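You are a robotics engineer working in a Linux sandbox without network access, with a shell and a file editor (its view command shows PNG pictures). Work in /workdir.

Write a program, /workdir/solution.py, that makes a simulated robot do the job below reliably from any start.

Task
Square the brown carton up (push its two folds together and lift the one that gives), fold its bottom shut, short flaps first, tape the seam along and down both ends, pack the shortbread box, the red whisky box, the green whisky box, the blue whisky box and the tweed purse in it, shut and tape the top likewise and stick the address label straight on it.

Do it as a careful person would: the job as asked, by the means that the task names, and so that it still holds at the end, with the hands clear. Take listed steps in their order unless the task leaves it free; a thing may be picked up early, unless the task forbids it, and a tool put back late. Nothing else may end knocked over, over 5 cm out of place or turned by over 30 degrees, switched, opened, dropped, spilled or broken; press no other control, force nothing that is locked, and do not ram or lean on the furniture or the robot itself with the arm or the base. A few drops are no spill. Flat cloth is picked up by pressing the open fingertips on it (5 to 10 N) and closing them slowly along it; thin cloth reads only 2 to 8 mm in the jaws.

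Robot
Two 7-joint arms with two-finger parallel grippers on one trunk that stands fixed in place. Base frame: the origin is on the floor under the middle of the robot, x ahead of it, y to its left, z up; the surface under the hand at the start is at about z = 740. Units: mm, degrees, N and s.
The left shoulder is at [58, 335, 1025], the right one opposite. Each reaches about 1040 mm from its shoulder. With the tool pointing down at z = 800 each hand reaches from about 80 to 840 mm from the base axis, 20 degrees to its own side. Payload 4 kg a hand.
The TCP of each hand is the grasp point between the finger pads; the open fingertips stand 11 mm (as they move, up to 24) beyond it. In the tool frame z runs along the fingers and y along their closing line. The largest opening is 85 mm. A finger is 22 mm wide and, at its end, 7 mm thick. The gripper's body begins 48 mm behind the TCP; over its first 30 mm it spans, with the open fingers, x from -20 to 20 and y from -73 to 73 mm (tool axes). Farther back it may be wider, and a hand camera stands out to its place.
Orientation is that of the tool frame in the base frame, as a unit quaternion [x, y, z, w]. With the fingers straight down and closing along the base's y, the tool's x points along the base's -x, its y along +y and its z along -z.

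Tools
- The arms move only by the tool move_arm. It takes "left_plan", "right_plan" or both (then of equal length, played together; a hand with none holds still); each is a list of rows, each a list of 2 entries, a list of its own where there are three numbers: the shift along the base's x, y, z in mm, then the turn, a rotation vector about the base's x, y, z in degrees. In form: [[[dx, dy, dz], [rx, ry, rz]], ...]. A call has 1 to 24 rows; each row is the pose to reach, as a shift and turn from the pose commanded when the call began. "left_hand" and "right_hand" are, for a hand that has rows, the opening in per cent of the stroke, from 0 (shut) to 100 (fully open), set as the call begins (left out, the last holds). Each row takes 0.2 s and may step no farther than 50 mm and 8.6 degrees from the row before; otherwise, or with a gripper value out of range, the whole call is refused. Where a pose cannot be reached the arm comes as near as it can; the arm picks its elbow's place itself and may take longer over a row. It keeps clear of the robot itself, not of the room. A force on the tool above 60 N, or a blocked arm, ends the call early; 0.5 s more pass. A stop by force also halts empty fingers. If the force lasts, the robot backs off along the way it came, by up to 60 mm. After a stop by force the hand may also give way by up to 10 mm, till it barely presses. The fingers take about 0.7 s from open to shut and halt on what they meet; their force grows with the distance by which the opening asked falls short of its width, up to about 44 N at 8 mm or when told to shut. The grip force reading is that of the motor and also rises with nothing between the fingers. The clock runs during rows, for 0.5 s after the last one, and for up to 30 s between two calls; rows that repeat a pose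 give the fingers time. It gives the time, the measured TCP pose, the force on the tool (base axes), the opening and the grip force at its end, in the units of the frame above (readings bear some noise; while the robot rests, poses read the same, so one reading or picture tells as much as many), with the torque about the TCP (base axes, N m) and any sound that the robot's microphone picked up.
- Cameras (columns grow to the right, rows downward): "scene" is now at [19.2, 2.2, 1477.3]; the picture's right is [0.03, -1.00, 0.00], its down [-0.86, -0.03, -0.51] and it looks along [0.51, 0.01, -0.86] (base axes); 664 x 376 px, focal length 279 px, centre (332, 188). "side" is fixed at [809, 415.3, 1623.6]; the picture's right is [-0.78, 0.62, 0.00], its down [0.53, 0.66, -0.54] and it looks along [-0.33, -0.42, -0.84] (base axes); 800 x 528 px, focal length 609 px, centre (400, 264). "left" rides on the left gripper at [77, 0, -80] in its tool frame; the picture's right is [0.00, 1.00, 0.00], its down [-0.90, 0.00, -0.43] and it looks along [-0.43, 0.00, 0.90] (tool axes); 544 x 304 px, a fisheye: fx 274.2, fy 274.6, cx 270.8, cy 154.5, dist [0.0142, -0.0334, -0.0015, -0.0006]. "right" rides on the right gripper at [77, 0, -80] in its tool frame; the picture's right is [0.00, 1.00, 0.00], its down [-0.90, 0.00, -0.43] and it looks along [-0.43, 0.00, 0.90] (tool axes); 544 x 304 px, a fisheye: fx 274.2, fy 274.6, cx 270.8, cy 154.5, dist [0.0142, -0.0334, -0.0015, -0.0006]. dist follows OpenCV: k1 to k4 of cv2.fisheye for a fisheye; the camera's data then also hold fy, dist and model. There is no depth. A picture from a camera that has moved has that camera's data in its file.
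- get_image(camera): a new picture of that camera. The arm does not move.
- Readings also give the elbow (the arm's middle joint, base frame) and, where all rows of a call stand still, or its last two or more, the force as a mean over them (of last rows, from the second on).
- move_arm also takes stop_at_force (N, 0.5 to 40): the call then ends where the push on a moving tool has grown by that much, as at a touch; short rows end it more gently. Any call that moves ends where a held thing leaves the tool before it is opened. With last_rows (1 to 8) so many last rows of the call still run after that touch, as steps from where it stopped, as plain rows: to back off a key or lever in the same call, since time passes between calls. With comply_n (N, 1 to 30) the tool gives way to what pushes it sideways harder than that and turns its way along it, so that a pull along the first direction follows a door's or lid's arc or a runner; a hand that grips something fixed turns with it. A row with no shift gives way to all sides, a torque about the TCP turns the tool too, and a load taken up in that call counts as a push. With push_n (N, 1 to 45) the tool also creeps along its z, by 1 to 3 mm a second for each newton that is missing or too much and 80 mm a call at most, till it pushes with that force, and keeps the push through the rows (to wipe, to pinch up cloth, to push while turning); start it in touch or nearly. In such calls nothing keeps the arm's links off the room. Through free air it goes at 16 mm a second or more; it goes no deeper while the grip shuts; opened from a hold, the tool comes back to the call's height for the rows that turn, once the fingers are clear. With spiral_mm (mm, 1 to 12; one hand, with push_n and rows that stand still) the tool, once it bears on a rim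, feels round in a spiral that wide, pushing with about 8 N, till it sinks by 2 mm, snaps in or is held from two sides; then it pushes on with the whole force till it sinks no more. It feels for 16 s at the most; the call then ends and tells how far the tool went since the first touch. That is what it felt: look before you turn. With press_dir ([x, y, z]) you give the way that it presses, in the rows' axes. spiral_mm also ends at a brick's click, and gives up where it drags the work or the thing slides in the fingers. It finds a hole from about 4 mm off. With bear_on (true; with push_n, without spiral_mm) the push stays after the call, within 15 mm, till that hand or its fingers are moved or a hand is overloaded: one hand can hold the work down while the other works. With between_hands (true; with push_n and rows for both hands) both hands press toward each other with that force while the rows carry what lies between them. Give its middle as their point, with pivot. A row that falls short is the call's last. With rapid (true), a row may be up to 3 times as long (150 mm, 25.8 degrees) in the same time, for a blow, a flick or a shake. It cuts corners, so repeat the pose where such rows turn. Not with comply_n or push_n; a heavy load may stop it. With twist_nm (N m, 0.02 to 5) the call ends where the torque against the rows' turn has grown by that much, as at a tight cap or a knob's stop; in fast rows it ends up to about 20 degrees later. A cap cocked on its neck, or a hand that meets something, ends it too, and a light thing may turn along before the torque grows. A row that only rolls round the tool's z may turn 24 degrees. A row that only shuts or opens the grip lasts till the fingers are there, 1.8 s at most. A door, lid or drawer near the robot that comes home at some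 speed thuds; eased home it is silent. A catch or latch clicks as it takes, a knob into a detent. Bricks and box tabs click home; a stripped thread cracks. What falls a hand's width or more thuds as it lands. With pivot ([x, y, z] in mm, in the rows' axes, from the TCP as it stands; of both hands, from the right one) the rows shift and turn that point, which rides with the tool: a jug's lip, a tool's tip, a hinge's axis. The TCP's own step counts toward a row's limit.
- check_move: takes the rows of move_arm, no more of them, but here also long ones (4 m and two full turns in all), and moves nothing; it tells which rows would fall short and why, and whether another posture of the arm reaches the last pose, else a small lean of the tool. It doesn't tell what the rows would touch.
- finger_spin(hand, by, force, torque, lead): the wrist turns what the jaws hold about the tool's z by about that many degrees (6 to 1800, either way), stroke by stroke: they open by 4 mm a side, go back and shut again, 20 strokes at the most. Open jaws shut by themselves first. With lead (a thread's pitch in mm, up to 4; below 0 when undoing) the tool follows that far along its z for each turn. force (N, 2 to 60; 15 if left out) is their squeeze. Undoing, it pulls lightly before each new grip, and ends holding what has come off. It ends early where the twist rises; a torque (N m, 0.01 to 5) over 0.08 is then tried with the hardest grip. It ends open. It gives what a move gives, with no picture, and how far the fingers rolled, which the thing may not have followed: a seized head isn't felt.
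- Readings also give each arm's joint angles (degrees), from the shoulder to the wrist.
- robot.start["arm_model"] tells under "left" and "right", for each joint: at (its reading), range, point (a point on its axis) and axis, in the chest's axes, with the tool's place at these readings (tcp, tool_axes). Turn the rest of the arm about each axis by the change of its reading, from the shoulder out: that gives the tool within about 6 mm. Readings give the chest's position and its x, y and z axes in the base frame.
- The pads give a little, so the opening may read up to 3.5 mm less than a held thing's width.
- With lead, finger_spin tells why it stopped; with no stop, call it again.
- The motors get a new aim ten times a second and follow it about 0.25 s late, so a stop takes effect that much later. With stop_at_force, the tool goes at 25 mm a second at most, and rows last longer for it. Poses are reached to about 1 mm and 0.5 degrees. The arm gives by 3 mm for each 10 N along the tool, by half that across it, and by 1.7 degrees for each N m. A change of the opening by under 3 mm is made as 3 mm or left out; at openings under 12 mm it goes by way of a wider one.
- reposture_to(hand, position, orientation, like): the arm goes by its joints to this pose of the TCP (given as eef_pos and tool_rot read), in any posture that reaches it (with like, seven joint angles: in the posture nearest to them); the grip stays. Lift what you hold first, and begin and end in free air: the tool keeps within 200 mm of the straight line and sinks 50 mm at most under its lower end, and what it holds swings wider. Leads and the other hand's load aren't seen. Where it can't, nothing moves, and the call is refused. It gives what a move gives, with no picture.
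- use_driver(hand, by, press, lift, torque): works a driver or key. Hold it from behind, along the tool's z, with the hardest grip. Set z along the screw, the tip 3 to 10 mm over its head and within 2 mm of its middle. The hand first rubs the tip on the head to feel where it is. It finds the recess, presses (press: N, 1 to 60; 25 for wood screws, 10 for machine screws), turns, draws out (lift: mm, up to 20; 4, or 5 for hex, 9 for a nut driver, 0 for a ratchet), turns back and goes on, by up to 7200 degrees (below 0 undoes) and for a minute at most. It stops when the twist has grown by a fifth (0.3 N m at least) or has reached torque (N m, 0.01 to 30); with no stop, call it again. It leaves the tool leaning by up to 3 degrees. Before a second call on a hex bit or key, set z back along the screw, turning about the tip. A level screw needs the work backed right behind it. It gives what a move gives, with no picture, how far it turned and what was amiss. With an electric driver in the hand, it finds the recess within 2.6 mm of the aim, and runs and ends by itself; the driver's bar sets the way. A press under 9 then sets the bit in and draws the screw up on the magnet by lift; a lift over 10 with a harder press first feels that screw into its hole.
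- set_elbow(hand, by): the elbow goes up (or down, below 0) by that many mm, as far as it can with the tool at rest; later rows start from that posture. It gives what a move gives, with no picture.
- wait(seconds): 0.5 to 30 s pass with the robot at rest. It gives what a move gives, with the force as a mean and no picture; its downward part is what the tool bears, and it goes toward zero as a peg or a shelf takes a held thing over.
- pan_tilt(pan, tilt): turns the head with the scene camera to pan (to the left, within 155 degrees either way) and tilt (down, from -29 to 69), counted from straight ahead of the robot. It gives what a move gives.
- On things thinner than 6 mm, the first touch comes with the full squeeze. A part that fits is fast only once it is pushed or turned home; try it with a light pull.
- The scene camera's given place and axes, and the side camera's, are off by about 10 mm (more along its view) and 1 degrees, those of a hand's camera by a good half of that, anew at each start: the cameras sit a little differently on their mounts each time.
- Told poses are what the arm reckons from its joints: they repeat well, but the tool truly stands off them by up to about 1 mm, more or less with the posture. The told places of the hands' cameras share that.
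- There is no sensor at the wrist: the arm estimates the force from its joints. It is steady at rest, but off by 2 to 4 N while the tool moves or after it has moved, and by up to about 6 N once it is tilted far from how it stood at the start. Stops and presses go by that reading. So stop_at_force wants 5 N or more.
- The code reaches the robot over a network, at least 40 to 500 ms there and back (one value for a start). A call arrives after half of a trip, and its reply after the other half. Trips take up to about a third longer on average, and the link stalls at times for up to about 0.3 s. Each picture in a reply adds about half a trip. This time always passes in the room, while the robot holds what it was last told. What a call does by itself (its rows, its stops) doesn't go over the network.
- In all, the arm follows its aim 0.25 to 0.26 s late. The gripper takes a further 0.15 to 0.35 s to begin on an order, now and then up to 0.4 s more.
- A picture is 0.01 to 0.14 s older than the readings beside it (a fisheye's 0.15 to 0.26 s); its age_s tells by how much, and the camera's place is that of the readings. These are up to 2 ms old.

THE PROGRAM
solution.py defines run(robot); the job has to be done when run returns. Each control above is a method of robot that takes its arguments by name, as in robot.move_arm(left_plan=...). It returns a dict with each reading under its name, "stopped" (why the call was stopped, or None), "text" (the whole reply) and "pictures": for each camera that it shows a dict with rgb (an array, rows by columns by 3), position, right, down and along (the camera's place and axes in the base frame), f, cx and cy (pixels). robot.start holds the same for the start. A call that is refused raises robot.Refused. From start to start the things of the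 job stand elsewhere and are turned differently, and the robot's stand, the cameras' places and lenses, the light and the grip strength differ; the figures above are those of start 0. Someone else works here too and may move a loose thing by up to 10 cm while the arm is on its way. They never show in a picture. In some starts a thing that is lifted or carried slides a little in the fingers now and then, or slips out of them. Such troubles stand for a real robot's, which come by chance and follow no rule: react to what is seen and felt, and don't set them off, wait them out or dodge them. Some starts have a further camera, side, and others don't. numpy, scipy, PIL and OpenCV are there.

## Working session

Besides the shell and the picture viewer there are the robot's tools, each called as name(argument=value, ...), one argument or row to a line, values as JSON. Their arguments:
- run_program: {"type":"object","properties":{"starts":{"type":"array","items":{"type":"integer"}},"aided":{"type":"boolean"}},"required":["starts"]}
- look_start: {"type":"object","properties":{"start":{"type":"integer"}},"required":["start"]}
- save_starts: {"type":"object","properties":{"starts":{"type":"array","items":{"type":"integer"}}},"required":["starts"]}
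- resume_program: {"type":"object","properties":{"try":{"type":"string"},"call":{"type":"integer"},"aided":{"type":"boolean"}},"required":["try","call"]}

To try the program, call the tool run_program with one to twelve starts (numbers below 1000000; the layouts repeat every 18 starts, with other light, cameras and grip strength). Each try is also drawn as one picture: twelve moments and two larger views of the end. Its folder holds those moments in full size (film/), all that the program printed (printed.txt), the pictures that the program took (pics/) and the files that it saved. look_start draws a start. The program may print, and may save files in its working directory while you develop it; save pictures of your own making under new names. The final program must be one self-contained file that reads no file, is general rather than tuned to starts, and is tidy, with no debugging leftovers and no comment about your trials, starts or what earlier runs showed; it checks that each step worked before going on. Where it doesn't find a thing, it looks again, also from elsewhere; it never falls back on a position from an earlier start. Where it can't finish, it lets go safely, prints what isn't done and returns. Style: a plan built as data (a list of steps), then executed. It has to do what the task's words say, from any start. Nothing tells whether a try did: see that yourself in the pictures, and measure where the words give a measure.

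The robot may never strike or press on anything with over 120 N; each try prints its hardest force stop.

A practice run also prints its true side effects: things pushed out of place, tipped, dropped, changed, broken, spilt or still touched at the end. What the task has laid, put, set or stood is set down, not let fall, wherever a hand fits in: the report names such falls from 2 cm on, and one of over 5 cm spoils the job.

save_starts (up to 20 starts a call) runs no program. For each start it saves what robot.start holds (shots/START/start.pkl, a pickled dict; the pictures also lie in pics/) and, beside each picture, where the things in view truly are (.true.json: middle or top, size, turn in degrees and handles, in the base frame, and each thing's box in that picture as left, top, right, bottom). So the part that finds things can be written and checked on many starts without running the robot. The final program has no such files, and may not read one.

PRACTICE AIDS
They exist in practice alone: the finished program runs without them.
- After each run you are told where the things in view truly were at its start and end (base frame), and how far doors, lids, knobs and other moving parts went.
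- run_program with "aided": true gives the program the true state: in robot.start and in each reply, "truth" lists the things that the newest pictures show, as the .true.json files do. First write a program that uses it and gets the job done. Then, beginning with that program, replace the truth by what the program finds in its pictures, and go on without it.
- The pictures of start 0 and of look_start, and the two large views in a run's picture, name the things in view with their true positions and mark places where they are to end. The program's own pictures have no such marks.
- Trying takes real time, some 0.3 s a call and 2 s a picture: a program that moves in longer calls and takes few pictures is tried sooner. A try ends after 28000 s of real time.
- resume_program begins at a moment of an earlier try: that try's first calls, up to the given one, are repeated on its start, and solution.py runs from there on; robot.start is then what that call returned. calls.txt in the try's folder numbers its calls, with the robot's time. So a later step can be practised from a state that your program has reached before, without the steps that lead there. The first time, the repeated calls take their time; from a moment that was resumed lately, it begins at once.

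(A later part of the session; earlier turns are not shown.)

```bash
cd /workdir && sed -n 380,710p src/c_job.py
```

```text
        way = []
        for part, roll, swing in ((0, 0, 0), (0.4, 14, 10), (0.8, 30, 23), (1, 48, 38), (1, 60, 56)):
            gun = between(self.gun, free, part) @ pose(rot=turn(X, roll) @ turn(Z, -swing))
            gun[2, 3] = TABLE + 2 + 29 * cos(roll) + 12 * sin(roll)
            way.append(gun @ grip)
        return way + [free @ pose((-20, 50, 110), turn(X, 74) @ turn(Z, -72)) @ grip]

    def return_gun(self):
        way = self.gun_lift(self.in_hand)[::-1]
        self.travel("right", *way)
        self.move(right=way[1:], step=14, degrees=5)
        self.move(right=raised(way[-1], -3), step=2)
        self.load["right"], self.in_hand = [], None
        self.grip(right=42)
        self.move(right=raised(self.aim["right"], 100), step=25)

    def gun_pose(self, *place):
        return over_seam(self.top(), *place) @ self.in_hand

    def roller(self):
        return (inv(self.top()) @ self.tool("right") @ inv(self.in_hand))[[0, 2], 3]

    def holding_path(self, lean, side):
        """The left hand's poses to straddle the seam's near end (3), change to the left flap (4) and leave (1)."""
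        straddle = touching(vec(-85, 0, 0), axes(vec(sin(lean), 0, -cos(lean)), -X), -Z, 70)
        hold = touching(vec(0, 55, 0), axes(vec(0, -sin(35), -cos(35)), turn(Z, side) @ -X), -Z)
        return [self.top() @ shifted(p, by) for p, by in (
            (straddle, 80 * Z), (straddle, 40 * Z), (straddle, Z), (straddle, 25 * Z), (straddle, (0, 90, 25)),
            (hold, (0, 20, 25)), (hold, 8 * Z), (hold, (0, 30, 70)))]

    def hold_seam(self):
        lane = [b for p in tape_way(self.top())[-4:] for b in gun_blocks(over_seam(self.top(), *p))]
        self.holding = min(product((15, 25, 6), (0, -30)),
                           key=lambda c: self.rate("left", self.holding_path(*c), lane=lane)[1][0])
        self.grip(left=70)
        self.travel("left", *self.holding_path(*self.holding), lane=lane)
        self.find_carton(within=15)
        self.move(left=self.holding_path(*self.holding)[1:3], step=10)
        self.move(left=self.aim["left"], hold=5, push_n=18, press_dir=[0, 0, -1], bear_on=True)
        self.upper_flaps()[:] = 90, 90
        self.find_carton(within=40)

    def tape_path(self):
        return [self.gun_pose(*p) for p in tape_way(self.top())]

    def tape_ready(self):
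        self.find_carton()
        self.travel("right", *self.tape_path())
        self.find_held_gun()
        slide, droop = difference(GUN_GRIP, self.in_hand)
        if norm(slide) > 12 or norm(droop) > 8:
            self.return_gun()
            raise Moved("the gun has slid in the fingers")

    def roll(self, *places, **options):
        """Takes the roller slowly through places (along, height, pitch)."""
        self.move(right=[self.gun_pose(*p) for p in places], step=5, degrees=3, **options)

    def press_wall(self, along, height, pitch):
        """Brings the roller against an end wall, till it pushes well or begins to pry the fingers apart.

        Gives the place at which to end a stroke: a weak grip keeps up its push only while it gives way."""
        outward = np.sign(along)
        self.roll((along + 9 * outward, height, pitch), (along + 4 * outward, height, pitch), hold=2)
        self.aim["right"] = self.tool("right")
        free, width = self.force("right"), self.width("right")
        for along in along - outward * vec(3, 6, 9, 12):
            self.roll((along, height, pitch), hold=2)
            push = outward * (self.force("right") - free) @ self.top()[:3, 0]
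            print("wall", round(along, 1), round(push, 1), round(self.width("right") - width, 1), self.roller())
            if push > 5.5 or self.width("right") > width + 0.7:
                break
        return along - outward * np.clip(7 - push, 0, 4)

    def tape(self):
        self.find_held_gun()
        self.move(right=[self.tape_path()[1], self.gun_pose(146, -30, 62, 50), self.gun_pose(140, -38, 56)], step=25)
        along = self.press_wall(125, -38, 56)
        self.roll((along, -6, 56), (124, 13, 56), (117, 21, 64), (102, 20, 86), (102, 16, 86), hold=2)
        press = dict(push_n=float(np.clip(13 + self.force("right")[2], 6, 15)), press_dir=[0, 0, -1])
        self.roll((102, 16, 86), hold=7, **press)
        self.roll((-5, self.roller()[1], 86), hold=2, **press)
        self.hold_flap()
        self.roll((-102, self.roller()[1], 96), hold=2, **press)
        height = self.roller()[1] - 12
        self.roll((-112, height + 14, 104), (-130, height + 12, 115), (-134, height + 8, 140))
        along = self.press_wall(-125, height - 9, 158)
        self.roll((along, height - 44, 158))
        print(self.roller(), self.force("right"), self.width("right"))
        for pitch in (130, 123, 116):
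            self.roll((min(along + 1, -116), height - 44, pitch), hold=2)
            if "snap" in self.state["text"]:
                break
        self.move(right=self.tape_path()[-2:], step=12)
        self.move(left=self.holding_path(*self.holding)[7], step=20)

    def hold_flap(self):
        path = self.holding_path(*self.holding)
        self.move(left=path[3], step=15)
        self.move(left=path[4:7], left_width=0)
        self.move(left=raised(path[6], -5), hold=6, push_n=18, press_dir=[0, 0, -1], bear_on=True)

    # ------------------------------------------------------------ packing

    def packing_path(self, name, pick_side, put_side, slant):
        """Poses above a thing, on it, lifted, above the carton and in it."""
        (_, width, height), (lower_at, _, floor), place = GOODS[name], PACKING[name], self.things[name]
        lean, depth = turn(Y, slant[0]), 19 - width / 2 * abs(sin(slant[1]))
        grasp = place @ tip_pose(Z * (height / 2 - depth), turn(X, slant[1]) @ axes(-Z, pick_side * X) @ lean, width)
        put = self.top() @ tip_pose(vec(lower_at, 0, floor + height - depth), axes(-Z, put_side * Y) @ lean, width)
        nearer = np.clip(max(place[0, 3] - 670, place[0, 3] - self.room[0, 3] - 380), 0, 80)
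        return [shifted(grasp, (-nearer / 4, 0, 80)), grasp, shifted(grasp, (-nearer, 0, 200)),
                raised(put, 93 - floor), put]

    def take_thing(self, name):
        if any(self.load.values()):
            return
        self.find_carton()
        self.find_thing(name)

        def paths(hand, *way):
            return {hand: self.packing_path(name, *way)}

        walls, hands = self.carton_blocks(), HANDS[:1 if self.things[name][1, 3] > 100 else 2]
        for slants in ([(0, 0)], [(12, 0), (0, 9), (0, -9)], [(20, 0), (14, 12), (14, -12), (0, 17), (0, -17)]):
            h, *way = self.taken = self.easiest(paths, hands, (1, -1), (1, -1), slants, avoid=walls)
            if self.awkwardness(paths(h, *way), walls) < 150:
                break
        self.park(HANDS[h == "left"])
        self.grip(**{h: GOODS[name][1] + 22})
        self.travel(h, *self.packing_path(name, *way))
        self.find_thing(name, within=25)
        _, grasp, lifted = self.packing_path(name, *way)[:3]
        self.move(**{h: [raised(grasp, 45), grasp]}, step=20)
        self.grip(**{h: GOODS[name][1] - 4})
        print("grip", self.state[h + "_gripper_force"], self.width(h))
        if self.state[h + "_gripper_force"] < 4:
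            raise Trouble(f"the fingers have missed the {name}")
        self.load[h] = [vec((35, 0, 20, 30), (-35, 0, 20, 30))]
        self.move(**{h: [raised(grasp, 45), lifted]}, step=30)

    def put_thing(self, name):
        """Lowers a thing into the carton, crosswise, and moves it along, which shoves its neighbour aside."""
        (_, width, height), (lower_at, shove_to, floor), (h, *way) = GOODS[name], PACKING[name], self.taken
        self.find_carton()
        self.move(**{h: self.packing_path(name, *way)[3]}, step=30)
        self.find_carton(within=15)
        above, put = self.packing_path(name, *way)[3:]
        self.move(**{h: [above, raised(put, 25)]}, step=30)
        shove = self.top()[:3, 0] * (shove_to - lower_at)
        if shove.any():
            self.move(**{h: [raised(put, 5), shifted(raised(put, 5), shove)]}, step=8)
        self.move(**{h: shifted(raised(put, -6), shove)}, step=3, stop_at_force=6, may_stop=True)
        if self.tool(h)[2, 3] > put[2, 3] + 18:
            raise Trouble(f"the {name} does not go down")
        self.load[h] = []
        self.grip(**{h: width + 8})
        self.move(**{h: raised(self.aim[h], 93 - floor)}, step=30)
        upper_face = product(shove_to + vec(-12, -6, 0, 6, 12), range(-36, 37, 6), [floor + height])
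        if self.shows_colour(name.split()[0], at(self.top(), list(upper_face))) < 0.12:
            raise Trouble(f"the {name} is not in the carton")
        del self.things[name]

    # ------------------------------------------------------------ the label

    def take_label(self):
        if self.load["right"]:
            return
        self.find_label()

        def paths(yaw, side):
            grasp = self.label @ label_grip(yaw, side)
            return {"right": [raised(grasp @ pose((0, 0, -50)), 70), grasp @ pose((0, 0, -45)), grasp]}

        choice = self.easiest(paths, (-60, -45, -30, -20), (1, -1))
        self.grip(right=24)
        self.travel("right", *paths(*choice)["right"])
        self.find_label(within=20)
        _, ready, grasp = paths(*choice)["right"]
        self.move(right=ready, step=15)
        self.move(right=grasp, step=8)
        self.grip(right=0)
        self.label_grip = label_grip(*choice)
        self.move(right=[raised(grasp, 20), raised(grasp, 80)], step=6)
        self.load["right"] = [vec((0, 0, 60, 60))]

    def stick_label(self):
        self.find_carton()

        def target(yaw):
            return self.top() @ pose(rot=turn(Z, yaw)) @ pose((0, 35, 0))

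        def paths(yaw):
            return {"right": [target(yaw) @ pose((along - 42, 0, height), turn(Y, dip)) @ pose(42 * X) @ self.label_grip
                              for along, height, dip in ((14, 115, 0), (14, 58, 8), (7, 27, 22))]}

        def pads(along, height, side):
            label = target(yaw)
            rot = axes(-label[:3, 0] * sin(15) - Z * cos(15), side * label[:3, 0])
            return touching(at(label, (along, -2, height)), rot, -Z, 36)

        yaw, = self.easiest(paths, (0, 180))
        side, = self.easiest(lambda s: {"left": [pads(130, 90, s), pads(40, 0, s), pads(-50, 0, s)]}, (1, -1))
        press = dict(push_n=12, press_dir=[0, 0, -1])
        self.grip(left=36)
        self.travel("left", pads(130, 90, side), pads(40, 0, side), pads(-50, 0, side))
        self.travel("right", *paths(yaw)["right"])
        self.find_carton(within=30)
        self.load["right"] = []
        _, low, laid = paths(yaw)["right"]
        self.move(right=low, step=15)
        self.move(right=laid, step=4)
        self.move(left=[pads(44, 40, side), pads(44, 6, side)], step=20)
        self.move(left=pads(44, 2, side), hold=6, bear_on=True, **press)
        self.grip(right=14)
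        self.move(right=laid @ pose((0, 0, -60)), step=6)
        self.move(right=raised(laid @ pose((0, 0, -90)), 60))
        for along in (*np.linspace(34, -50, 9), 52):
            self.move(left=[raised(self.aim["left"], 12), pads(along, 10, side), pads(along, 2, side)], step=10)
            self.move(left=self.aim["left"], hold=8, **press)
        self.move(left=raised(self.aim["left"], 100), step=20)
        self.label = target(yaw)

    # ------------------------------------------------------------ mishaps

    def back_off(self):
        """Lifts the hands clear after a mishap, with what they still hold."""
        for h in HANDS:
            if self.load[h] and (self.state[h + "_gripper_force"] < 4 or self.in_hand is not None and self.width(h) < 10):
                self.load[h], self.in_hand = [], None
            self.aim[h] = self.tool(h)
            self.move(**{h: raised(self.aim[h], np.clip(TABLE + 260 - self.aim[h][2, 3], 0, 200))}, step=15, may_stop=True)

    def let_go(self):
        """Puts down what is held and takes the hands away."""
        if self.in_hand is not None:
            self.return_gun()
        for h in HANDS:
            if self.load[h]:
                down = TABLE + 25 - self.aim[h][2, 3]
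                self.move(**{h: raised(self.aim[h], down)}, stop_at_force=8, may_stop=True)
                self.load[h] = []
                self.grip(**{h: self.width(h) + 12})
        self.back_off()
        self.park(*HANDS)


def label_grip(yaw, side):
    """The hand's pose on the label's near left corner; the label's x runs along it, away from the robot."""
    ahead = turn(Z, yaw) @ vec(cos(6), 0, -sin(6))
    return tip_pose(vec(-42, 16, -1), axes(ahead, side * np.cross(Z, ahead)))


def gun_blocks(gun):
    return [block(gun, (-295, 24, -29), (-160, 45, 20)), block(gun, (-60, -12, -29), (12, 50, 29)),
            block(gun, (-158, 35, -29), (-50, 85, 29)), block(gun, (-135, 8, -29), (-75, 112, 29))]


def gun_balls(grip):
    balls = vec((0, 4, 0, 30), (-50, 30, 0, 36), (-104, 60, 0, 58), (-235, 34, 0, 18), (-283, 34, 0, 18))
    return np.c_[at(inv(grip), balls[:, :3]), balls[:, 3]]


def over_seam(top, along, height, pitch, aside=0):
    """The gun's pose with its roller at this place over the seam, along which it runs towards the robot."""
    return pose(at(top, (along, -aside, height)), axes(-top[:3, 1], -top[:3, 0] * cos(pitch) - Z * sin(pitch)))


def tape_way(top):
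    """The roller's places, roughly: beside the carton, up its far wall, along the seam, down the near wall and away."""
    table = TABLE - top[2, 3]
    return [(30, table + 165, 85, 135), (138, table + 135, 72, 112), (140, -38, 56), (125, 14, 56), (102, 14, 86),
            (-5, 12, 86), (-108, 12, 100), (-134, -9, 158), (-122, -46, 158), (-142, -40, 120), (-140, 40, 110)]


GUN_GRIP = pose((-184, 34.5, -1), axes(vec(-sin(20), 0, -cos(20)), -X))
PACKING = {  # counted from the middle of the top: where along the seam a thing goes down, where it ends, its floor
    "shortbread box": (-35, -35, -100.5), "red whisky box": (32, -16, -104), "green whisky box": (39, 39, -100.5),
    "blue whisky box": (-38, -38, -65), "tweed purse": (30, 30, -65)}
TAPING = [(Job.take_gun,), (Job.tape_ready,), (Job.hold_seam,), (Job.tape,), (Job.return_gun,), (Job.check_tape,)]

PLAN = [  # steps, each with its actions; a step that goes wrong is begun again
    ("find the things", (Job.survey,)),
    ("square the carton up", (Job.lay_flat,), (Job.square_up,), (Job.check_square,)),
    ("turn its bottom up", (Job.roll_over, 90, (20, 27, 35, 45), (-45, -30, -15, -5))),
    ("fold the short bottom flaps", (Job.bend, False, (0, 100), 1), (Job.check_flaps, 50, 0)),
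    ("crease them", (Job.bend, False, (0, 152), 20), (Job.check_flaps, 89, 0)),
    ("turn the bottom seam lengthwise", (Job.place_for_tape, (65, 80), 20)),
    ("fold the long bottom flaps", (Job.bend, True, (0, 91), 8), (Job.check_flaps, 89, 53)),
    ("tape the bottom", *TAPING),
    ("lay the carton on its side", (Job.roll_over, -90, (20, 27, 35), (-75, -60, -45))),
    ("stand it upright", (Job.roll_over, -90, (20, 27, 35, 42), (-85, -75, -60), 8)),
    ("spread the long top flaps", (Job.bend, True, (0, -60), 4), (Job.check_flaps, 0, -33)),
    *[(f"pack the {name}", (Job.take_thing, name), (Job.put_thing, name)) for name in GOODS],
    ("fold the top shut", (Job.shut_top,), (Job.check_flaps, 75, 53)),
    ("turn the top seam lengthwise", (Job.place_for_tape, (50, 65), 10)),
    ("tape the top", *TAPING),
    ("turn the parcel for the label", (Job.place_for_label,)),
    ("stick the label on", (Job.take_label,), (Job.stick_label,)),
    ("check the label", (Job.check_label,)),
]


def carry_out(job, step, actions, tries=4):
    for _ in range(tries):
        try:
            for action, *arguments in actions:
                action(job, *arguments)
            return True
        except Moved as news:
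            print(f"{step}: {news}")
        except (Trouble, job.robot.Refused) as trouble:
            print(f"{step}: {trouble}")
            job.back_off()
    return False


def run(robot):
    job = Job(robot)
    for k, (step, *actions) in enumerate(PLAN):
        if not carry_out(job, step, actions):
            carry_out(job, "let go", [(Job.let_go,)], 2)
            print("Not done:", "; ".join(step for step, *_ in PLAN[k:]))
            return
    print("The parcel is packed, taped and labelled.")
```

```bash
cd /workdir && cat src/b_vision.py; cat src/dev.py; cat mk.py
```

```text
# ---------------------------------------------------------------- finding the things

class Senses(Arms):
    """Knows where the things are, from the pictures."""

    def __init__(self, robot):
        super().__init__(robot)
        self.mounts = {c: np.eye(4) for c in CAMERAS}  # how each camera sits off its told place
        self.gains = {c: np.ones(3) for c in CAMERAS}
        self.room = flat_pose(200, 0, 0)  # the middle of the table's front edge; till it is seen, as near as may be
        self.flat = self.carton = self.gun = self.label = self.in_hand = None
        self.things = {}
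        self.flaps = np.zeros((2, 2))  # of the bottom and the top, the angles of the short and the long flaps
        self.corner = 90
        self.missed = False  # whether the last look with the hands poised found nothing

    def view(self, camera, loaded=True):
        balls = []
        for h in HANDS:
            extra = [vec(*[(0, side * (self.width(h) / 2 + out), z, radius) for side in (1, -1)
                           for out, z, radius in ((5, 10, 19), (8, -12, 21), (22, -36, 25))])] + self.load[h] * loaded
            arm = np.c_[arm_balls(h, self.joints(h), extra)]
            balls += [arm[22:]] if h == camera else [arm[:10], arm[12:]]
        picture = self.robot.get_image(camera=camera)["pictures"][camera]
        return View(camera, picture, np.vstack(balls), self.mounts[camera], self.gains[camera])

    def look(self, loaded=True):
        return [self.view(camera, loaded) for camera in CAMERAS]

    def look_round(self, *pans):
        views = []
        for pan in (*pans, 0):
            self.robot.pan_tilt(pan=pan, tilt=58)
            views.append(self.view("scene"))
        return views

    def look_from(self, target, *choices):
        """A view down on a target, by the hand and from the height, direction and slant that suit the arms best."""
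        def paths(hand, height, yaw, slant=0.4):
            ahead = turn(Z, yaw * SIDE[hand]) @ X
            return {hand: [viewpoint(target + (Z - slant * ahead) * height, target, -ahead)]}

        (hand, path), = paths(*self.easiest(paths, *choices)).items()
        self.park(HANDS[hand == "left"])
        self.travel(hand, *path)
        return self.view(hand)

    def upper_flaps(self):
        """The angles of the short and the long flaps at the end that is up."""
        return self.flaps[int(self.carton[2, 2] > 0)]

    def top(self):
        """The middle of the upper face as it is with the flaps shut; x runs along the seam."""
        return flat_pose(*self.carton[:2, 3], wrap(yaw_of(self.carton), 180), self.carton[2, 3] + HALF[2] + CARD)

    def carton_at(self, place, skew=0, *bends):
        flaps = self.flaps[:, [1, 0, 1, 0]]
        flaps[int(place[2, 2] > 0), :len(bends)] += bends
        return carton_shape(place, flaps, self.corner + skew)

    def others(self, name):
        """The blocks of everything that may hide this thing."""
        shapes = {n: box_shape(n, place) for n, place in self.things.items()}
        if self.carton is not None:
            shapes["carton"] = self.carton_at(self.carton)
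        if self.gun is not None and self.in_hand is None:
            shapes["tape gun"] = {None: gun_blocks(self.gun)}
        if self.label is not None:
            shapes["label"] = label_shape(self.label)
        return [b for n, shape in shapes.items() if n != name for b in blocks_of(shape)]

    def locate(self, name, views, shape_at, guesses, spread=(), step=12):
        """The best fit of a shape from any of the guesses: its place and further parameters, or None."""
        best, least = None, 0.55
        for guess in guesses:
            if least > 0.8 and norm((guess - best[0])[:3, 3]) + norm(difference(guess, best[0])[1]) < 15:
                break
            values, share, doubt = fit(views, lambda v: shape_at(moved(guess, v), *v[3:]), (20, 20, 10, *spread),
                                       self.others(name), step=step)
            self.note(name, moved(guess, values), values, share, doubt)
            if share > least and doubt[:3].max() < 5:
                best, least = (moved(guess, values), values[3:]), share + 0.05
        return best

    def note(self, *args):
        pass

    def anywhere(self, views, shape_at, height, period):
        """Likely places of a thing on the free part of the table."""
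        return search(views, shape_at, self.room @ pose((280, 0, height)), (288, 480), range(0, period, 12), 12, 4)

    def find(self, name, shape_at, old, within, spread=()):
        """Looks for a thing near its old place, and then from elsewhere and everywhere.

        With within, the hands are poised for it and stay so; the thing may then have moved by that much."""
        views = self.look()
        for attempt in range(4):
            guesses = [old] + search(views, shape_at, old, (120, 120), range(-48, 49, 12), count=4)
            if attempt > 1:
                guesses += search(views, shape_at, pose(at(self.room, (280, 0, old[2, 3] - TABLE)), old[:3, :3]),
                                  (288, 480), range(0, 360, 15), 12)
            found = self.locate(name, views, shape_at, guesses, spread)
            if within:
                self.missed = not found and not self.missed
                found = found or (old, np.zeros(len(spread)))
                if self.missed or sum(norm(d) for d in difference(old, found[0])) > within:
                    old[:] = found[0]
                    raise Moved(f"the {name} has moved")
            if found:
                return found
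            free = [h for h in HANDS if not self.load[h]]
            self.park(*free)
            views = self.look_round(20 * (-1) ** attempt) + [self.view(h) for h in HANDS]
            if attempt:
                views.append(self.look_from(old[:3, 3], free, [260 + 40 * attempt], (0, -45, 45)))
        raise Trouble(f"the {name} is not to be seen")

    def find_flat(self, within=None):
        self.flat = self.find("flat carton", flat_shape, self.flat, within)[0]

    def find_gun(self, within=None):
        self.gun = self.find("tape gun", gun_shape, self.gun, within)[0]

    def find_label(self, within=None):
        self.label = self.find("label", label_shape, self.label, within)[0]

    def find_thing(self, name, within=None):
        self.things[name] = self.find(name, lambda place: box_shape(name, place), self.things[name], within)[0]

    def find_carton(self, within=None):
        self.carton, values = self.find("carton", self.carton_at, self.carton, within, (2, 10, 10, 10, 10))
        self.corner += values[0]

    def find_held_gun(self):
        def grip(v):
            return pose((v[1], 0, v[2])) @ self.in_hand @ pose(rot=turn(Y, v[0]))

        views, tool, fits = self.look(loaded=False), self.tool("right"), []
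        for guess in vec((0, 0, 0), (-12, -6, 0), (0, -20, 0), (-25, -10, 0), (-45, -15, 0)):
            values, share, doubt = fit(views, lambda v: gun_shape(tool @ inv(grip(guess + v))), (8, 5, 2),
                                   self.others("tape gun"), step=6)
            self.note("held gun", tool @ inv(grip(guess + values)), guess + values, share, doubt)
            fits.append((share - 0.04 * guess.any(), grip(guess + values)))
            if share > 0.75:
                break
        self.in_hand = max(fits, key=lambda f: f[0])[1]
        self.load["right"] = [gun_balls(self.in_hand)]

    def balance(self, views):
        """Evens out the cameras' colours, by the green of the table."""
        points = vec(*product(range(390, 700, 12), range(-700, 700, 12), [TABLE]))
        for camera in CAMERAS:
            rgb = np.concatenate([v.sample(v.rgb, points) for v in views if v.name == camera])
            green = (rgb[:, 1] - rgb[:, 0]) / (rgb.sum(1) + 30)
            gain = TABLE_COLOUR / np.median(rgb[green > np.percentile(green, 70)], 0)
            self.gains[camera] *= gain
            for view in views:
                view.rgb *= np.float32(gain if view.name == camera else 1)

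    def first_sight(self, name, views, shape_at, height, period):
        for pan in (0, 20, -20):
            views = self.look_round(pan) + views if pan else views
            found = self.locate(name, views, shape_at, self.anywhere(views[:1], shape_at, height, period))
            if found:
                return found[0]
        raise Trouble(f"the {name} is not to be seen")

    def calibrate(self, views):
        """Finds how the cameras sit on their mounts, from views of the flat carton."""
        def shape_of(v):
            for camera, change in zip(CAMERAS, v[3:].reshape(3, 6)):
                self.mounts[camera][:] = pose(change[:3], Rotation.from_rotvec(np.radians(change[3:])).as_matrix())
            return flat_shape(moved(self.flat, v))

        spread = [30, 30, 5] + [8, 8, 14, 0.8, 0.8, 0.8] + [4, 4, 8, 0.4, 0.4, 0.4] * 2
        values, share, doubt = fit(views, shape_of, spread, [], (40, 20, 8, 3, 3))
        shape_of(values)
        self.flat = moved(self.flat, values)
        self.note("flat carton", self.flat, values, share, doubt)
        if share < 0.7:
            raise Moved("the cameras disagree about the flat carton")

    def fit_room(self, views, room):
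        values, share, _ = fit(views, lambda v: table_shape(moved(room, v)), (50, 200, 5), [], (150, 60, 25, 10), 30)
        return moved(room, values), share

    def survey(self):
        self.park(*HANDS)
        views = self.look_round(25, -25)[::-1] + [self.view(h) for h in HANDS]
        self.balance(views)
        room, = search(views, table_shape, flat_pose(300, 0, 0), (200, 0), range(-21, 22, 3), 20, 1)
        self.room = max((self.fit_room(views, room @ pose(Y * aside)) for aside in range(-240, 241, 80)), key=lambda r: r[1])[0]
        flat = self.first_sight("flat carton", views[:1], flat_shape, 0, 360)

        def slots(frame):
            lines = [at(frame, [(s, t, 11) for t in (-115, -100, -85, -70, 70, 85, 100, 115)]) for s in range(28, 53, 3)]
            light = [views[0].read(views[0].rgb, views[0].project(line)[None]).mean() for line in lines]
            return min(light[2:-2]) / (light[0] + light[-1])

        self.flat = min(flat, flat @ pose(SHORT * X, turn(Z, 180)), key=slots)
        views += [self.look_from(at(self.flat, X * SHORT / 2), [h], [height], yaws)
                  for h in HANDS for height, *yaws in ((320, 0), (200, 90), (280, 180, 165, -165))]
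        self.park(*HANDS)
        self.calibrate(views)
        self.room = self.fit_room(views, self.room)[0]
        views = self.look_round(15, -15)[::-1] + [self.view(h) for h in HANDS]
        self.gun = self.first_sight("tape gun", views, gun_shape, 29, 360)
        label = self.first_sight("label", views, label_shape, 75, 180)
        self.label = moved(label, (0, 0, 180 * (label[:3, 0] @ self.room[:3, 0] < 0)))
        for name, size in GOODS.items():
            self.things[name] = self.first_sight(name, views, lambda place: box_shape(name, place), size[2] / 2, 180)

    def check_square(self):
        self.find_carton()
        if abs(self.corner - 90) > 18:
            raise Trouble("the carton does not stand square")

    def check_flaps(self, short, long):
        """Makes sure that the upper flaps now stand at these angles rather than as before."""
        views, flaps, shares = self.look(), self.upper_flaps(), []
        before = flaps.copy()
        for flaps[:] in (before, (short, long)):
            shares.append(fit(views, lambda v: self.carton_at(moved(self.carton, v), *v[3:]), (20, 20, 10, 2, 5, 5, 5, 5),
                              self.others("carton"))[1])
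        print("flaps", np.round(100 * vec(*shares)))
        if shares[1] < shares[0] - 0.05:
            flaps[:] = before
            raise Trouble("the flaps have not stayed as they were bent")

    def tape_shown(self, views, along, height):
        """By how much the carton is more orange on the seam's line than beside it; nan if no view shows it."""
        walls, excess = blocks_of(self.carton_at(self.carton)), [np.nan]
        for view in views:
            on, beside = (view.sample(view.hues() @ np.float32((1, -1)), at(self.top(), list(product(
                [along], np.r_[asides, -asides], height + vec(-3, 0, 3)))), walls) for asides in (vec(6, 10, 14), vec(34, 39, 44)))
            if min(len(on), len(beside)) > 5:
                excess.append(np.median(on) - np.median(beside))
        return np.fmax.reduce(excess)

    def check_tape(self):
        self.find_carton()
        self.grip(left=85, right=85)
        views = self.look() + [self.look_from(at(self.top(), (135, 0, -20)), HANDS, [190], (180, 150, -150), (0.35, 0.2))]
        marks = [*product([-116], (-42, -30, -18)), *product(range(-96, 97, 16), [5]), *product([116], (-18, -32))]
        excess = [self.tape_shown(views, *mark) for mark in marks]
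        print("tape", np.round(excess))
        if any(e < (1.8 if along > 110 else 5) for e, (along, _) in zip(excess, marks)):  # the far wall is in shade
            raise Trouble("the tape does not cover the seam and both ends")

    def shows_colour(self, colour, points):
        """The share of these points at which the cameras see a colour."""
        walls = blocks_of(self.carton_at(self.carton))
        share = np.r_[0, *[v.sample(v.likeness(colour), points, walls) for v in self.look()]].mean()
        print(colour, round(100 * share))
        return share

    def check_label(self):
        self.park(*HANDS)
        self.find_carton()
        self.find_label()
        on_top = inv(self.top()) @ self.label
        print("label", on_top[:3, 3], wrap(yaw_of(on_top), 180))
        if abs(wrap(yaw_of(on_top), 180)) > 4:
            raise Trouble("the label is not straight")


import json, pickle, os, traceback
np.set_printoptions(precision=1, suppress=True, linewidth=170)
import builtins
say = builtins.print
def print(*a, **k): builtins.print(*a, **{**k, 'flush': True}, file=sys.stdout if MOCK else OUT)
import sys
MOCK = False
OUT = open('out.txt', 'w')
CFG = json.load(open('/workdir/dev.json'))


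class Counting:
    def __init__(s, robot, n): s.r, s.n, s.start, s.Refused = robot, n, robot.start, robot.Refused
    def __getattr__(s, k):
        def call(**kw):
            r = getattr(s.r, k)(**kw)
            s.n += 1; s.last = r
            return r
        return call


def tr(reply):
    out = []
    for t in reply.get('truth', []):
        n = t['name']
        if CFG.get('goods') and n[:3] in ('sho', 'whi', 'twe') and t['centre'][2] > 700 and 'conn' not in n: out.append(f"{n[0]}{t['centre']}y{t['yaw']:.0f}t{t['tilt']}")
        if CFG.get('label') and 'label' in n: out.append(f"{n[:3]}{t['centre']}y{t['yaw']:.0f}t{t['tilt']}s{t['size']}")
        if CFG.get('label'): continue
        if not (n.startswith('brown carton') or 'tape' in n): continue
        n = n.replace('brown carton', 'C').replace(' flap', '').replace('bottom', 'b').replace('top', 't')
        if 'now' in t:
            if n[-1] in CFG.get('flaps', 'b') or 'wall' in n: out.append(f"{n[2].upper()}{n[-1] if 'wall' not in n else 'w'}{t['now']:.0f}")
        elif n == 'C': out.append(f"C{t['centre']}y{t['yaw']:.0f}t{t['tilt']}")
        elif n == 'C inside': pass
        elif 'gun' in n: out.append(f"G{t['centre']}y{t['yaw']:.0f}t{t['tilt']}") if CFG.get('gun') else None
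        else: out.append(str(t))
    return ' '.join(sorted(out)).replace('.0', '').replace(', ', ',')


def ints(v): return ','.join(str(int(round(x))) for x in v)


def report(s):
    l = s.state
    ex = [t.split('; the commanded')[0] for t in l['text'].split('\n') if t and not t.startswith(('time', 'left_', 'right_', 'chest', 'head', 'stops so')) and 'joints allow' not in t]
    line = f"{s.robot.n} " + ' '.join(f"{h[0]}{ints(l[h + '_eef_pos'])} F{ints(l[h + '_ft_force'])} w{l[h + '_grip_width']:.0f}" for h in HANDS) + ' ' + tr(l)
    LOG.write(line + ' ' + str(ex or '') + ' q ' + ints(s.joints('left')) + ' ' + ints(s.joints('right')) + '\n'); LOG.flush()
    if ex and CFG.get('loud', 1): print(s.robot.n, [e[:110] for e in ex])


def snap(s, *cams):
    for c in cams:
        try: s.robot.get_image(camera=c)
        except s.robot.Refused: pass


Arms.report = report
Arms.snap = snap
_rate = Arms.rate
def rate(s, hand, path, **kw):
    q, c = _rate(s, hand, path, **kw)
    QUIET or LOG.write(f'  rate {hand} {c[0]:.0f}\n')
    return q, c
Arms.rate = rate
_route = Arms.route
def route(s, hand, goal):
    r = _route(s, hand, goal)
    if r is None:
        for q in (s.joints(hand), goal):
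            c, rad = arm_balls(hand, q, s.load[hand]); D = np.array([distance_to([b], c) - rad for b in OWN_BODY + s.obstacles()])
            LOG.write(f'  NOROUTE {hand} q {ints(q)} gap {s.clearance(hand, q):.0f} static {D.min():.0f} at {np.unravel_index(D.argmin(), D.shape)}\n'.replace('np.int64', ''))
    return r
Arms.route = route
_easiest = Job.easiest
def easiest(s, paths_of, *choices, avoid=()):
    global QUIET
    QUIET = True
    r = sorted((round(s.awkwardness(paths_of(*c), avoid)), c) for c in product(*choices))
    QUIET = False
    LOG.write('  easiest ' + ' '.join(f"{a}:{[round(v) if isinstance(v, (float, np.floating)) else v for v in c]}".replace(' ', '') for a, c in r[:9]) + '\n')
    return r[0][1]
Job.easiest = easiest
QUIET = False
SKIP = ('robot', 'state', 'obstacles', 'random')


def true_pose(name, T, j):
    get = lambda n: [t for t in T if t['name'] == n]
    for c in get('brown carton')[:1]:
        if name == 'flat carton': return flat_pose(*c['centre'][:2], c['yaw'])
        if name == 'carton':
            old = j.carton; new = pose(old[:3, 3], turn(Z, wrap(c['yaw'] - yaw_of(old), 180) * (abs(old[2, 0]) < .5)) @ old[:3, :3])
            n = new[:3, 1] * np.sign(new[:3, 1] @ (old[:3, 3] - c['centre']))
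            new[:2, 3] = (c['centre'] + n * 76.5 + new[:3, 0] * 75 * cos(j.corner))[:2]; return new
    for c in get('red tape gun')[:name == 'tape gun']: return flat_pose(*c['centre'][:2], c['yaw']) @ pose((142, -51, 29))
    for c in get('address label')[:name == 'label']: return flat_pose(*c['centre'][:2], c['yaw'] + 90, 815)
    if name in GOODS:
        for t in [t for t in T if t['name'] in name and norm(j.things[name][:3, 3] - t['centre']) < 40][:1]: return flat_pose(*t['centre'][:2], t['yaw'])


SEEN = []
_view = Senses.view
def view(s, camera, loaded=True):
    v = _view(s, camera, loaded)
    if not MOCK: SEEN.append((camera, s.robot.last)); del SEEN[:-3]
    return v
Senses.view = view
_look = Senses.look
def look(s, loaded=True):
    views = _look(s, loaded)
    tag = [f.name for f in traceback.extract_stack()][-3:-1]
    pics = {c: {**r['pictures'][c], 'rgb': cv2.imencode('.png', r['pictures'][c]['rgb'])[1]} for c, r in SEEN}
    pickle.dump(dict(tag=tag, pics=pics, truth=[t for c, r in SEEN for t in r.get('truth', [])], state={k: v for k, v in s.state.items() if k != 'pictures'},
                     job={k: v for k, v in s.__dict__.items() if k not in SKIP}), open(f'look_{s.robot.n:04d}.pkl', 'wb'))
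    return views
Senses.look = look
NOTES = []
def note(s, name, place, values, share, doubt):
    NOTES.append((share, place)); LOG.write(f'  fit {s.robot.n} {name} {ints(place[:3, 3])} y{yaw_of(place):.0f} v{ints(values[:9])} {100 * share:.0f}% d{doubt[:3]}\n')
    if name == 'held gun': print('held', values, round(100 * share))
Senses.note = note
_find = Senses.find
def find(s, name, shape_at, old, within, spread=()):
    NOTES.clear(); was = old.copy()
    try: return _find(s, name, shape_at, old, within, spread)
    finally:
        share, new = max(NOTES, key=lambda n: n[0]); T = true_pose(name, [t for c, r in SEEN for t in r.get('truth', [])], s)
        off = lambda a, b: np.r_[(a - b)[:2, 3], wrap(difference(b, a)[1][2], 180)]
        e = off(new, new if T is None else T)
        if share < .62 or norm(e) > 4.5 or norm(off(new, was)) > 14: print(f'[{s.robot.n} {name} {100 * share:.0f}% by {ints(off(new, was))} err {ints(e)}]', end=' ')
Senses.find = find
NAMES = 'survey square bottomup short1 crease lengthwise long1 tape1 onside upright spread pack1 pack2 pack3 pack4 pack5 shut2 place2 tape2 place3 label check3'.split()
assert len(NAMES) == len(PLAN)


def traced(f):
    def g(job, *a):
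        LOG.write(f'-- {f.__name__} {job.robot.n}\n')
        try: f(job, *a)
        except Exception as e: print('!!', job.robot.n, [f'{x.name}:{x.lineno}' for x in traceback.extract_tb(e.__traceback__)][1:3], end=' '); raise
    return g


def run(robot):
    global LOG
    LOG = open('log.txt', 'w', buffering=1)
    cv2.setNumThreads(1)
    job = Job(Counting(robot, CFG.get('call', 0)))
    first = 0
    if CFG.get('state'):
        job.__dict__.update(pickle.load(open(CFG['state'], 'rb')))
        first = (NAMES + ['END']).index(CFG['from'])
    if CFG.get('pre'): exec(open(CFG['pre']).read(), {**globals(), 'job': job})
    for name, (step, *actions) in list(zip(NAMES + ['END'], PLAN + [('',)]))[first:]:
        pickle.dump({k: v for k, v in job.__dict__.items() if k not in SKIP}, open(f'st_{name}.pkl', 'wb'))
        print(f'\n== {name} from call {job.robot.n} t={job.state["time"]:.1f}'); LOG.write(f'== {name} {job.robot.n}\n')
        if name == CFG.get('stop'): break
        if not carry_out(job, name, [(traced(f), *a) for f, *a in actions]):
            say('FAILED', name); job.snap('side', 'scene'); carry_out(job, 'let go', [(Job.let_go,)], 2); break
    if CFG.get('post'): exec(open(CFG['post']).read(), {**globals(), 'job': job})
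# mk.py [run:step[>from]] [stop=name] [k=json...]: builds solution.py for development
import sys,json,glob,re,os
cfg={'gun':1,'goods':1,'loud':0,'flaps':'bt'}
open('/workdir/solution.py','w').write('def run(robot): print("BUILD FAILED")\n')
for a in sys.argv[1:]:
    if '=' in a:
        k,v=a.split('=',1)
        try: cfg[k]=json.loads(v)
        except Exception: cfg[k]=v
    else:
        run,step=a.split(':'); step,_,frm=step.partition('>'); run,_,st=run.partition('.'); d=glob.glob(f'/workdir/runs/{int(run):03d}_start{st or "*"}')[0]
        cfg['state']=f'{d}/st_{step}.pkl'; cfg['from']=frm or step
        cfg['call']=int(re.search(rf'== {step} (?:from )?call (\d+)',''.join(open(p).read() for p in (d+'/printed.txt',d+'/out.txt') if os.path.exists(p))).group(1))
        m=re.search(rf'== {step} (?:from )?call \d+ t=([\d.]+)',''.join(open(p).read() for p in (d+'/printed.txt',d+'/out.txt') if os.path.exists(p)))
        if m:
            C=[l.split() for l in open(d+'/calls.txt') if l[0].isdigit()]
            cfg['call']=int(min(C,key=lambda c:(abs(float(c[1])-float(m.group(1))),abs(int(c[0])-cfg['call'])))[0])
        print('resume',os.path.basename(d),cfg['call'])
json.dump(cfg,open('/workdir/dev.json','w'))
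src=['a_core','b_fit','b_vision','c_job','dev']
open('/workdir/solution.py','w').write(''.join(open(f'/workdir/src/{f}.py').read() for f in src))
compile(open('/workdir/solution.py').read(),'solution.py','exec')
```

```bash
cd /workdir && cat src/b_fit.py; cat o.sh; cat undef.py | head -30; python mk.py; python undef.py; cat dev.json
```

```text
# ---------------------------------------------------------------- shapes: blocks by colour

def carton_shape(place, flaps, corner=90):
    """flaps holds, for the bottom and the top, the angles of the four flaps, a long one first."""
    slant = SHORT / 2 * vec(cos(corner), -sin(corner), 0)
    folds = [-X * LONG / 2 - slant, X * LONG / 2 - slant, X * LONG / 2 + slant, -X * LONG / 2 + slant]
    plates = []
    for k, (a, b) in enumerate(zip(folds, folds[1:] + folds)):
        wall, half, height = place @ pose((a + b) / 2, axes(Z, b - a)), norm(b - a) / 2, HALF[2] - 3.5 * (k % 2)
        plates.append(block(wall, (-half, 0, -height), (half, CARD, height)))
        for end, angles in zip((-1, 1), flaps):
            hinge = wall @ pose(Z * end * height, turn(X, end * angles[k]))
            tip = end * (FLAP + 2 * (k % 2))
            plates.append(block(hinge, (3.5 - half, 0, min(0, tip)), (half - 3.5, CARD, max(0, tip))))
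    return {"card": plates}


def flat_shape(flat):
    """The upper layer of the flat carton, whose frame lies in the middle of the long wall beneath."""
    long, short = flat @ pose((40, 0, 11.5)), flat @ pose((40, 0, 11.5), turn(Y, -2))
    return {"card": [block(short, (-151, -47, -0.2), (0, 47, 0)), block(short, (-147.7, -125.7, -0.2), (0, 125.7, 0)),
                     block(long, (0, -50.5, -0.2), (221, 50.5, 0)), block(long, (0, -127, -0.2), (217.7, 127, 0))]}


def disc(frame, radius, half_height):
    half = vec(radius, radius * np.tan(np.radians(11.25)), half_height)
    return [block(frame @ pose(rot=turn(Z, 22.5 * k)), -half, half) for k in range(8)]


def gun_shape(gun):
    roll = gun @ pose((-104.2, 60, 0))
    return {"tape": disc(roll, 53.2, 24), None: [block(gun, (-60, -12, -29), (12, 40, 29))],
            "red": [block(gun, (-295, 23.5, -16), (-165, 45.5, 16)), *disc(roll @ pose(24 * Z), 38, 0.5)]}


def label_shape(label):
    return {"white": [block(label, (-57, -38, -0.2), (57, 38, 0.2))]}


def table_shape(room):
    return {"table": [block(room, (7, -1105, -1), (705, 1025, 0))]}


def box_shape(name, place):
    half = vec(*GOODS[name]) / 2 - vec(4, 2.5, 5) * ("purse" in name)  # the purse's edges are round
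    return {name.split()[0]: [block(place, -half, half)]}


def blocks_of(shape):
    return [b for blocks in shape.values() for b in blocks]


def edge_points(half, step):
    """Points along the edges of a block, in its own frame, and the edges' directions."""
    points, ways = [], []
    for k in np.flatnonzero(half > 3):
        n = int(np.ceil(2 * half[k] / step))
        for corner in product(*[(0,) if i == k else (-h, h) for i, h in enumerate(half)]):
            points.append(corner + np.outer((2 * np.arange(n) + 1) / n - 1, half * np.eye(3)[k]))
            ways.append(np.tile(np.eye(3)[k], (n, 1)))
    return np.concatenate(points), np.concatenate(ways)


def meetings(blocks, eye, points):
    """For each block and point, the part of the way from eye to point at which the ray enters the block."""
    parts = np.full((len(blocks) + 1, len(points)), np.inf)
    for part, (into, half) in zip(parts, blocks):
        start, way = at(into, eye), (points - eye) @ into[:3, :3].T + 1e-9
        near = ((-np.sign(way) * half - start) / way).max(1)
        met = (near > 0) & (near < ((np.sign(way) * half - start) / way).min(1))
        part[met] = near[met]
    return parts


# ---------------------------------------------------------------- pictures

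TABLE_COLOUR = vec(93, 110, 87)  # each camera's pictures are balanced to show the table like this
COLOURS = {  # excess of red and of blue over green, in per cent: a pale and a deep shade, and a tolerance
    "table": ((-1.5, -6.5), (-6, -8), 3), "card": ((9, -10), (17, -17.5), 3.3), "tape": ((18, -19), (21, -21), 4),
    "red": ((17, -4.5), (46, -5), 4.5), "green": ((-9, -13), (-21, -19), 4), "blue": ((-2.5, 7), (-9, 22), 5),
    "shortbread": ((9, -17.5), (15, -28), 4), "tweed": ((3.8, -9), (4.5, -11), 2.5), "white": ((-0.5, 1.5), (2, -2.5), 4)}
AROUND = unit(vec(*[d for d in product((-1, 0, 1), repeat=3) if any(d)]))


class View:
    """A picture and its camera. The balls cover the robot, whose pixels are left out."""

    def __init__(self, name, picture, balls, mount, gain):
        self.name, self.mount, self.maps = name, mount, {}
        self.told = pose(picture["position"], axes(vec(*picture["along"]), vec(*picture["right"])))
        self.focal, self.centre = vec(picture["f"], picture.get("fy", picture["f"])), vec(picture["cx"], picture["cy"])
        self.fisheye = picture.get("dist")
        self.rgb = cv2.GaussianBlur(np.float32(picture["rgb"] * gain), (0, 0), 0.6)
        self.free = np.zeros(self.rgb.shape[:2], np.float32)
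        self.free[3:-3, 3:-3] = 1
        for ball in balls[at(inv(self.told), balls[:, :3])[:, 2] > 0]:
            cv2.fillConvexPoly(self.free, cv2.convexHull(np.int32(self.project(ball[:3] + AROUND * ball[3]))), 0)

    @property
    def eye(self):
        return (self.told @ self.mount)[:3, 3]

    def project(self, points):
        p = at(inv(self.told @ self.mount), points)
        aside = np.hypot(p[..., 0], p[..., 1]) + 1e-9
        if self.fisheye is None:
            scale = 1 / np.maximum(p[..., 2], aside / 20)
        else:
            angle = np.arctan2(aside, p[..., 2])
            scale = angle / aside * np.where(angle < 1.08, np.polyval([*self.fisheye[::-1], 1], angle ** 2), 1.2)
        return p[..., :2] * scale[..., None] * self.focal + self.centre - 0.5

    def read(self, image, pixels):
        return cv2.remap(image, np.float32(pixels), None, cv2.INTER_LINEAR)

    def sample(self, image, points, blocks=()):
        """What an image of this view holds at those of the points that neither the robot nor a block hides."""
        pixels = self.project(points)[None]
        return self.read(image, pixels)[(self.read(self.free, pixels) > 0.5) & (meetings(blocks, self.eye, points).min(0) > 1)]

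    def hues(self):
        return 100 * (self.rgb[..., ::2] - self.rgb[..., 1:2]) / (self.rgb @ np.ones((3, 1), np.float32) + 40)

    def likeness(self, colour):
        """For each pixel, from 0 to 1, whether it has this colour, in light or in shade."""
        if colour not in self.maps:
            pale, deep, tolerance = (np.float32(v) for v in COLOURS[colour])
            light, hue = self.rgb @ np.ones(3, np.float32), self.hues() - pale
            hue -= np.clip(hue @ (deep - pale) / norm(deep - pale) ** 2, 0, 1)[..., None] * (deep - pale)
            bright = np.clip((light - 380) / 100 if colour == "white" else light / 40, 0, 1)
            self.maps[colour] = bright / (1 + ((hue[..., 0] ** 2 + hue[..., 1] ** 2) / tolerance ** 2) ** 2)
        return self.maps[colour]

    def outline(self, shape, others, step):
        """Points where a colour of the shape ends in this view: their block, place in it, and outward direction."""
        blocks = blocks_of(shape)
        colours = np.array([str(c) for c, part in shape.items() for _ in part] + ["None"] * (len(others) + 1))
        found = []
        for k, (into, half) in enumerate(blocks):
            local, ways = edge_points(half, step)
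            facing = np.sign(local) * at(into, self.eye) > half
            on_rim = ((facing & (ways == 0)).sum(1) == 1) & (colours[k] != "None")
            outward = unit(np.cross(local - at(into, self.eye), ways))
            outward *= np.sign((outward * local).sum(1))[:, None]
            found.append(np.c_[np.full(len(local), k), local, at(inv(into), local), outward @ into[:3, :3]][on_rim])
        found = np.concatenate(found)
        index, points, outward = found[:, 0].astype(int), found[:, 4:7], found[:, 7:]
        pixel = norm(points - self.eye)[:, None] / self.focal[0]
        keep = self.read(self.free, self.project(points)[None])[0] > 0.5
        for aside in (-1.5, 0.1, 1, 2.5, 5):
            parts = meetings(blocks + others, self.eye, (points + outward * pixel * aside)[keep])
            same = (colours[parts.argmin(0)] == colours[index[keep]]) & np.isfinite(parts.min(0))
            keep[keep] = same if aside < 0 else ~same & ((parts.min(0) > 1) | (aside > 2))
        return index[keep], found[keep, 1:4], points[keep], outward[keep], colours[index[keep]]

    def edges(self, points, outward, colours, reach):
        """The pixels, within reach (mm) of these points, where their colours end; the normals; how clear each is."""
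        pixels = self.project(points)
        normals = unit(self.project(points + 0.2 * outward) - pixels)
        span = np.clip(reach * self.focal[0] / norm(points - self.eye), 2.5, 45)
        steps = np.arange(-np.ceil(span.max()) - 5, np.ceil(span.max()) + 5.1, 0.5)
        lines = pixels[:, None] + normals[:, None] * steps[:, None]
        beside = [lines + k * normals[:, None, ::-1] * (1, -1) for k in (-1.2, 0, 1.2)]
        tones = np.mean([self.read(self.rgb, b) for b in beside], 0)
        like = np.zeros(lines.shape[:2])
        for colour in set(colours):
            like[colours == colour] = np.mean([self.read(self.likeness(colour), b[colours == colour]) for b in beside], 0)
        like = ndimage.uniform_filter1d(like, 5, 1)
        change = np.roll(tones, -2, 1) - np.roll(tones, 2, 1)
        change = norm(change - 0.7 * change.mean(2, keepdims=True))
        faint = 2 + 0.06 * tones.mean(2)
        clear = np.maximum(0, np.roll(like, 5, 1) - 0.8 * np.roll(like, -5, 1)) * change / (change + faint)
        peak = (change >= np.roll(change, 1, 1)) & (change > np.roll(change, -1, 1))
        merit = clear * peak * np.maximum(0, 1 - (steps / span[:, None]) ** 4)
        rows, best = np.arange(len(points)), merit.argmax(1).clip(1, len(steps) - 2)
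        before, top, after = (change[rows, best + k] for k in (-1, 0, 1))
        finer = np.clip(0.25 * (after - before) / (2 * top - before - after + 1e-9), -0.3, 0.3)
        return lines[rows, best] + normals * finer[:, None], normals, merit[rows, best]


def moved(place, by):
    """A pose after a shift along x and y, and a turn on the spot."""
    return pose(place[:3, 3] + (by[0], by[1], 0), turn(Z, by[2]) @ place[:3, :3])


def fit(views, shape_of, spread, others, reaches=(20, 8, 3), step=12):
    """The parameters with which a shape's outline best meets the edges in the views.

    Also gives the share of the outline that was met, and how uncertain each parameter stays."""
    def misses(values):
        frames = inv(np.array([into for into, _ in blocks_of(shape_of(values))]))
        out = []
        for view, index, local, pixels, normals, blur, _ in marks:
            points = np.einsum("nij,nj->ni", frames[index, :3, :3], local) + frames[index, :3, 3]
            out.append(((view.project(points) - pixels) * normals).sum(1) / blur)
        return np.concatenate(out)

    values, spread = np.zeros(len(spread)), vec(*spread)
    for reach in reaches:
        shape, marks = shape_of(values), []
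        for view in views:
            index, local, points, outward, colours = view.outline(shape, others, step)
            if len(index):
                pixels, normals, clear = view.edges(points, outward, colours, reach)
                blur = 0.5 + 0.6 * view.focal[0] / norm(points - view.eye)
                marks.append((view, index, local, pixels, normals, blur, clear))
        if not marks:
            return values, 0, spread
        clear, miss = np.concatenate([m[-1] for m in marks]), misses(values)
        slopes = np.array([(misses(values + nudge) - miss) / 0.01 for nudge in 0.01 * np.eye(len(values))]).T
        change = 0 * values
        for tolerance in np.geomspace(reach, max(1, reach / 6), 8):
            weights = clear * (clear > 0.08) / (1 + ((miss + slopes @ change) / tolerance) ** 2) ** 2 / 3
            normal = slopes.T * weights @ slopes + np.diag(spread ** -2)
            change = -np.linalg.solve(normal, slopes.T * weights @ miss + values / spread ** 2)
        values = values + change
    met = (clear > 0.08) & (np.abs(misses(values)) < 2.5)
    return values, met.sum() / (len(met) + 5), np.sqrt(np.diag(inv(normal)))


def search(views, shape_at, centre, span, turns, step=10, count=3):
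    """The places round a centre at which the views best show a shape's colours, and not around it."""
    shape, marks = shape_at(pose(rot=centre[:3, :3])), {}
    for colour in filter(None, shape):
        inner = np.concatenate([at(inv(into), edge_points(half, 20)[0] * np.maximum(0, 1 - 6 / half))
                                for into, half in shape[colour]])
        inner = inner[np.unique(inner // 16, axis=0, return_index=True)[1]]
        covers = [b for other in shape if other != colour for b in shape[other]]
        inner = inner[meetings(covers, 1e4 * Z, inner).min(0) >= meetings(shape[colour], 1e4 * Z, inner).min(0)]
        ring = np.concatenate([inner + 30 * way for way in (X, -X, Y, -Y)])
        ring = ring[distance_to(blocks_of(shape), ring) > 12]
        mix = np.random.default_rng(0).permutation
        marks[colour] = np.r_[np.resize(mix(inner), (80, 3)), np.resize(mix(ring), (40, 3))]
    spots = centre[:3, 3] + vec(*product(*[np.arange(-s, s + 1, step) for s in span], [0]))
    scores = np.zeros((len(turns), len(spots)))
    for view, colour in product(views, marks):
        votes = (view.likeness(colour) - 0.5) * view.free
        for row, angle in zip(scores, turns):
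            pixels = view.project(spots[:, None] + marks[colour] @ turn(Z, angle).T)
            row += view.read(votes, pixels) @ np.repeat((1, -0.7), (80, 40))
    places = []
    for _ in range(count):
        i, j = np.unravel_index(scores.argmax(), scores.shape)
        places.append(pose(spots[j], turn(Z, turns[i]) @ centre[:3, :3]))
        scores[np.ix_(np.abs(vec(*turns) - turns[i]) < 25, norm(spots - spots[j]) < 35)] = -np.inf
    return places
#!/bin/bash
# o.sh run[.start]: compact out.txt
r=${1%.*}; s='*'; [[ $1 == *.* ]] && s=${1#*.}
for d in runs/$(printf %03d $r)_start$s; do echo "### $d"; python - $d/out.txt <<'P'
import sys,re
t=open(sys.argv[1]).read()
t=re.sub(r'== (\w+) from call (\d+) t=\S+',r'|\1@\2',t)
t=re.sub(r'(wall [^\n]*\n)+',lambda m:'wall '+' '.join(l.split(' [')[0][5:].replace('.0 ',':',1).replace(' ','/') for l in m.group(0).strip().split('\n') if float(l.split()[2])>5.5 or abs(float(l.split()[1]))<114 or float(l.split()[3])>.6)+'\n',t)
t=re.sub(r'\s+',' ',t).replace('[ ','[').replace('. ',' ').replace('.]',']')
print(t)
P
done
# lists global names that solution.py uses but never defines, and unused top-level names
import ast,builtins,sys,symtable,re
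p=sys.argv[1] if len(sys.argv)>1 else '/workdir/solution.py'
src=open(p).read(); top=symtable.symtable(src,p,'exec')
defined={s.get_name() for s in top.get_symbols() if s.is_assigned() or s.is_imported()}|set(dir(builtins))
def walk(t):
    for s in t.get_symbols():
        if s.is_global() and s.is_referenced() and s.get_name() not in defined: print('undefined',s.get_name(),t.get_name())
    for c in t.get_children(): walk(c)
walk(top)
for n in sorted((defined-set(dir(builtins)))|set(re.findall(r'def (\w+)',src))):
    if len(re.findall(rf'\b{n}\b',src))<2: print('unused',n)
undefined self top
undefined LOG report
undefined LOG rate
undefined LOG route
undefined LOG easiest
undefined LOG note
undefined LOG g
undefined LOG run
unused __getattr__
unused _easiest
unused optimize
unused os
{"gun": 1, "goods": 1, "loud": 0, "flaps": "bt"}
```

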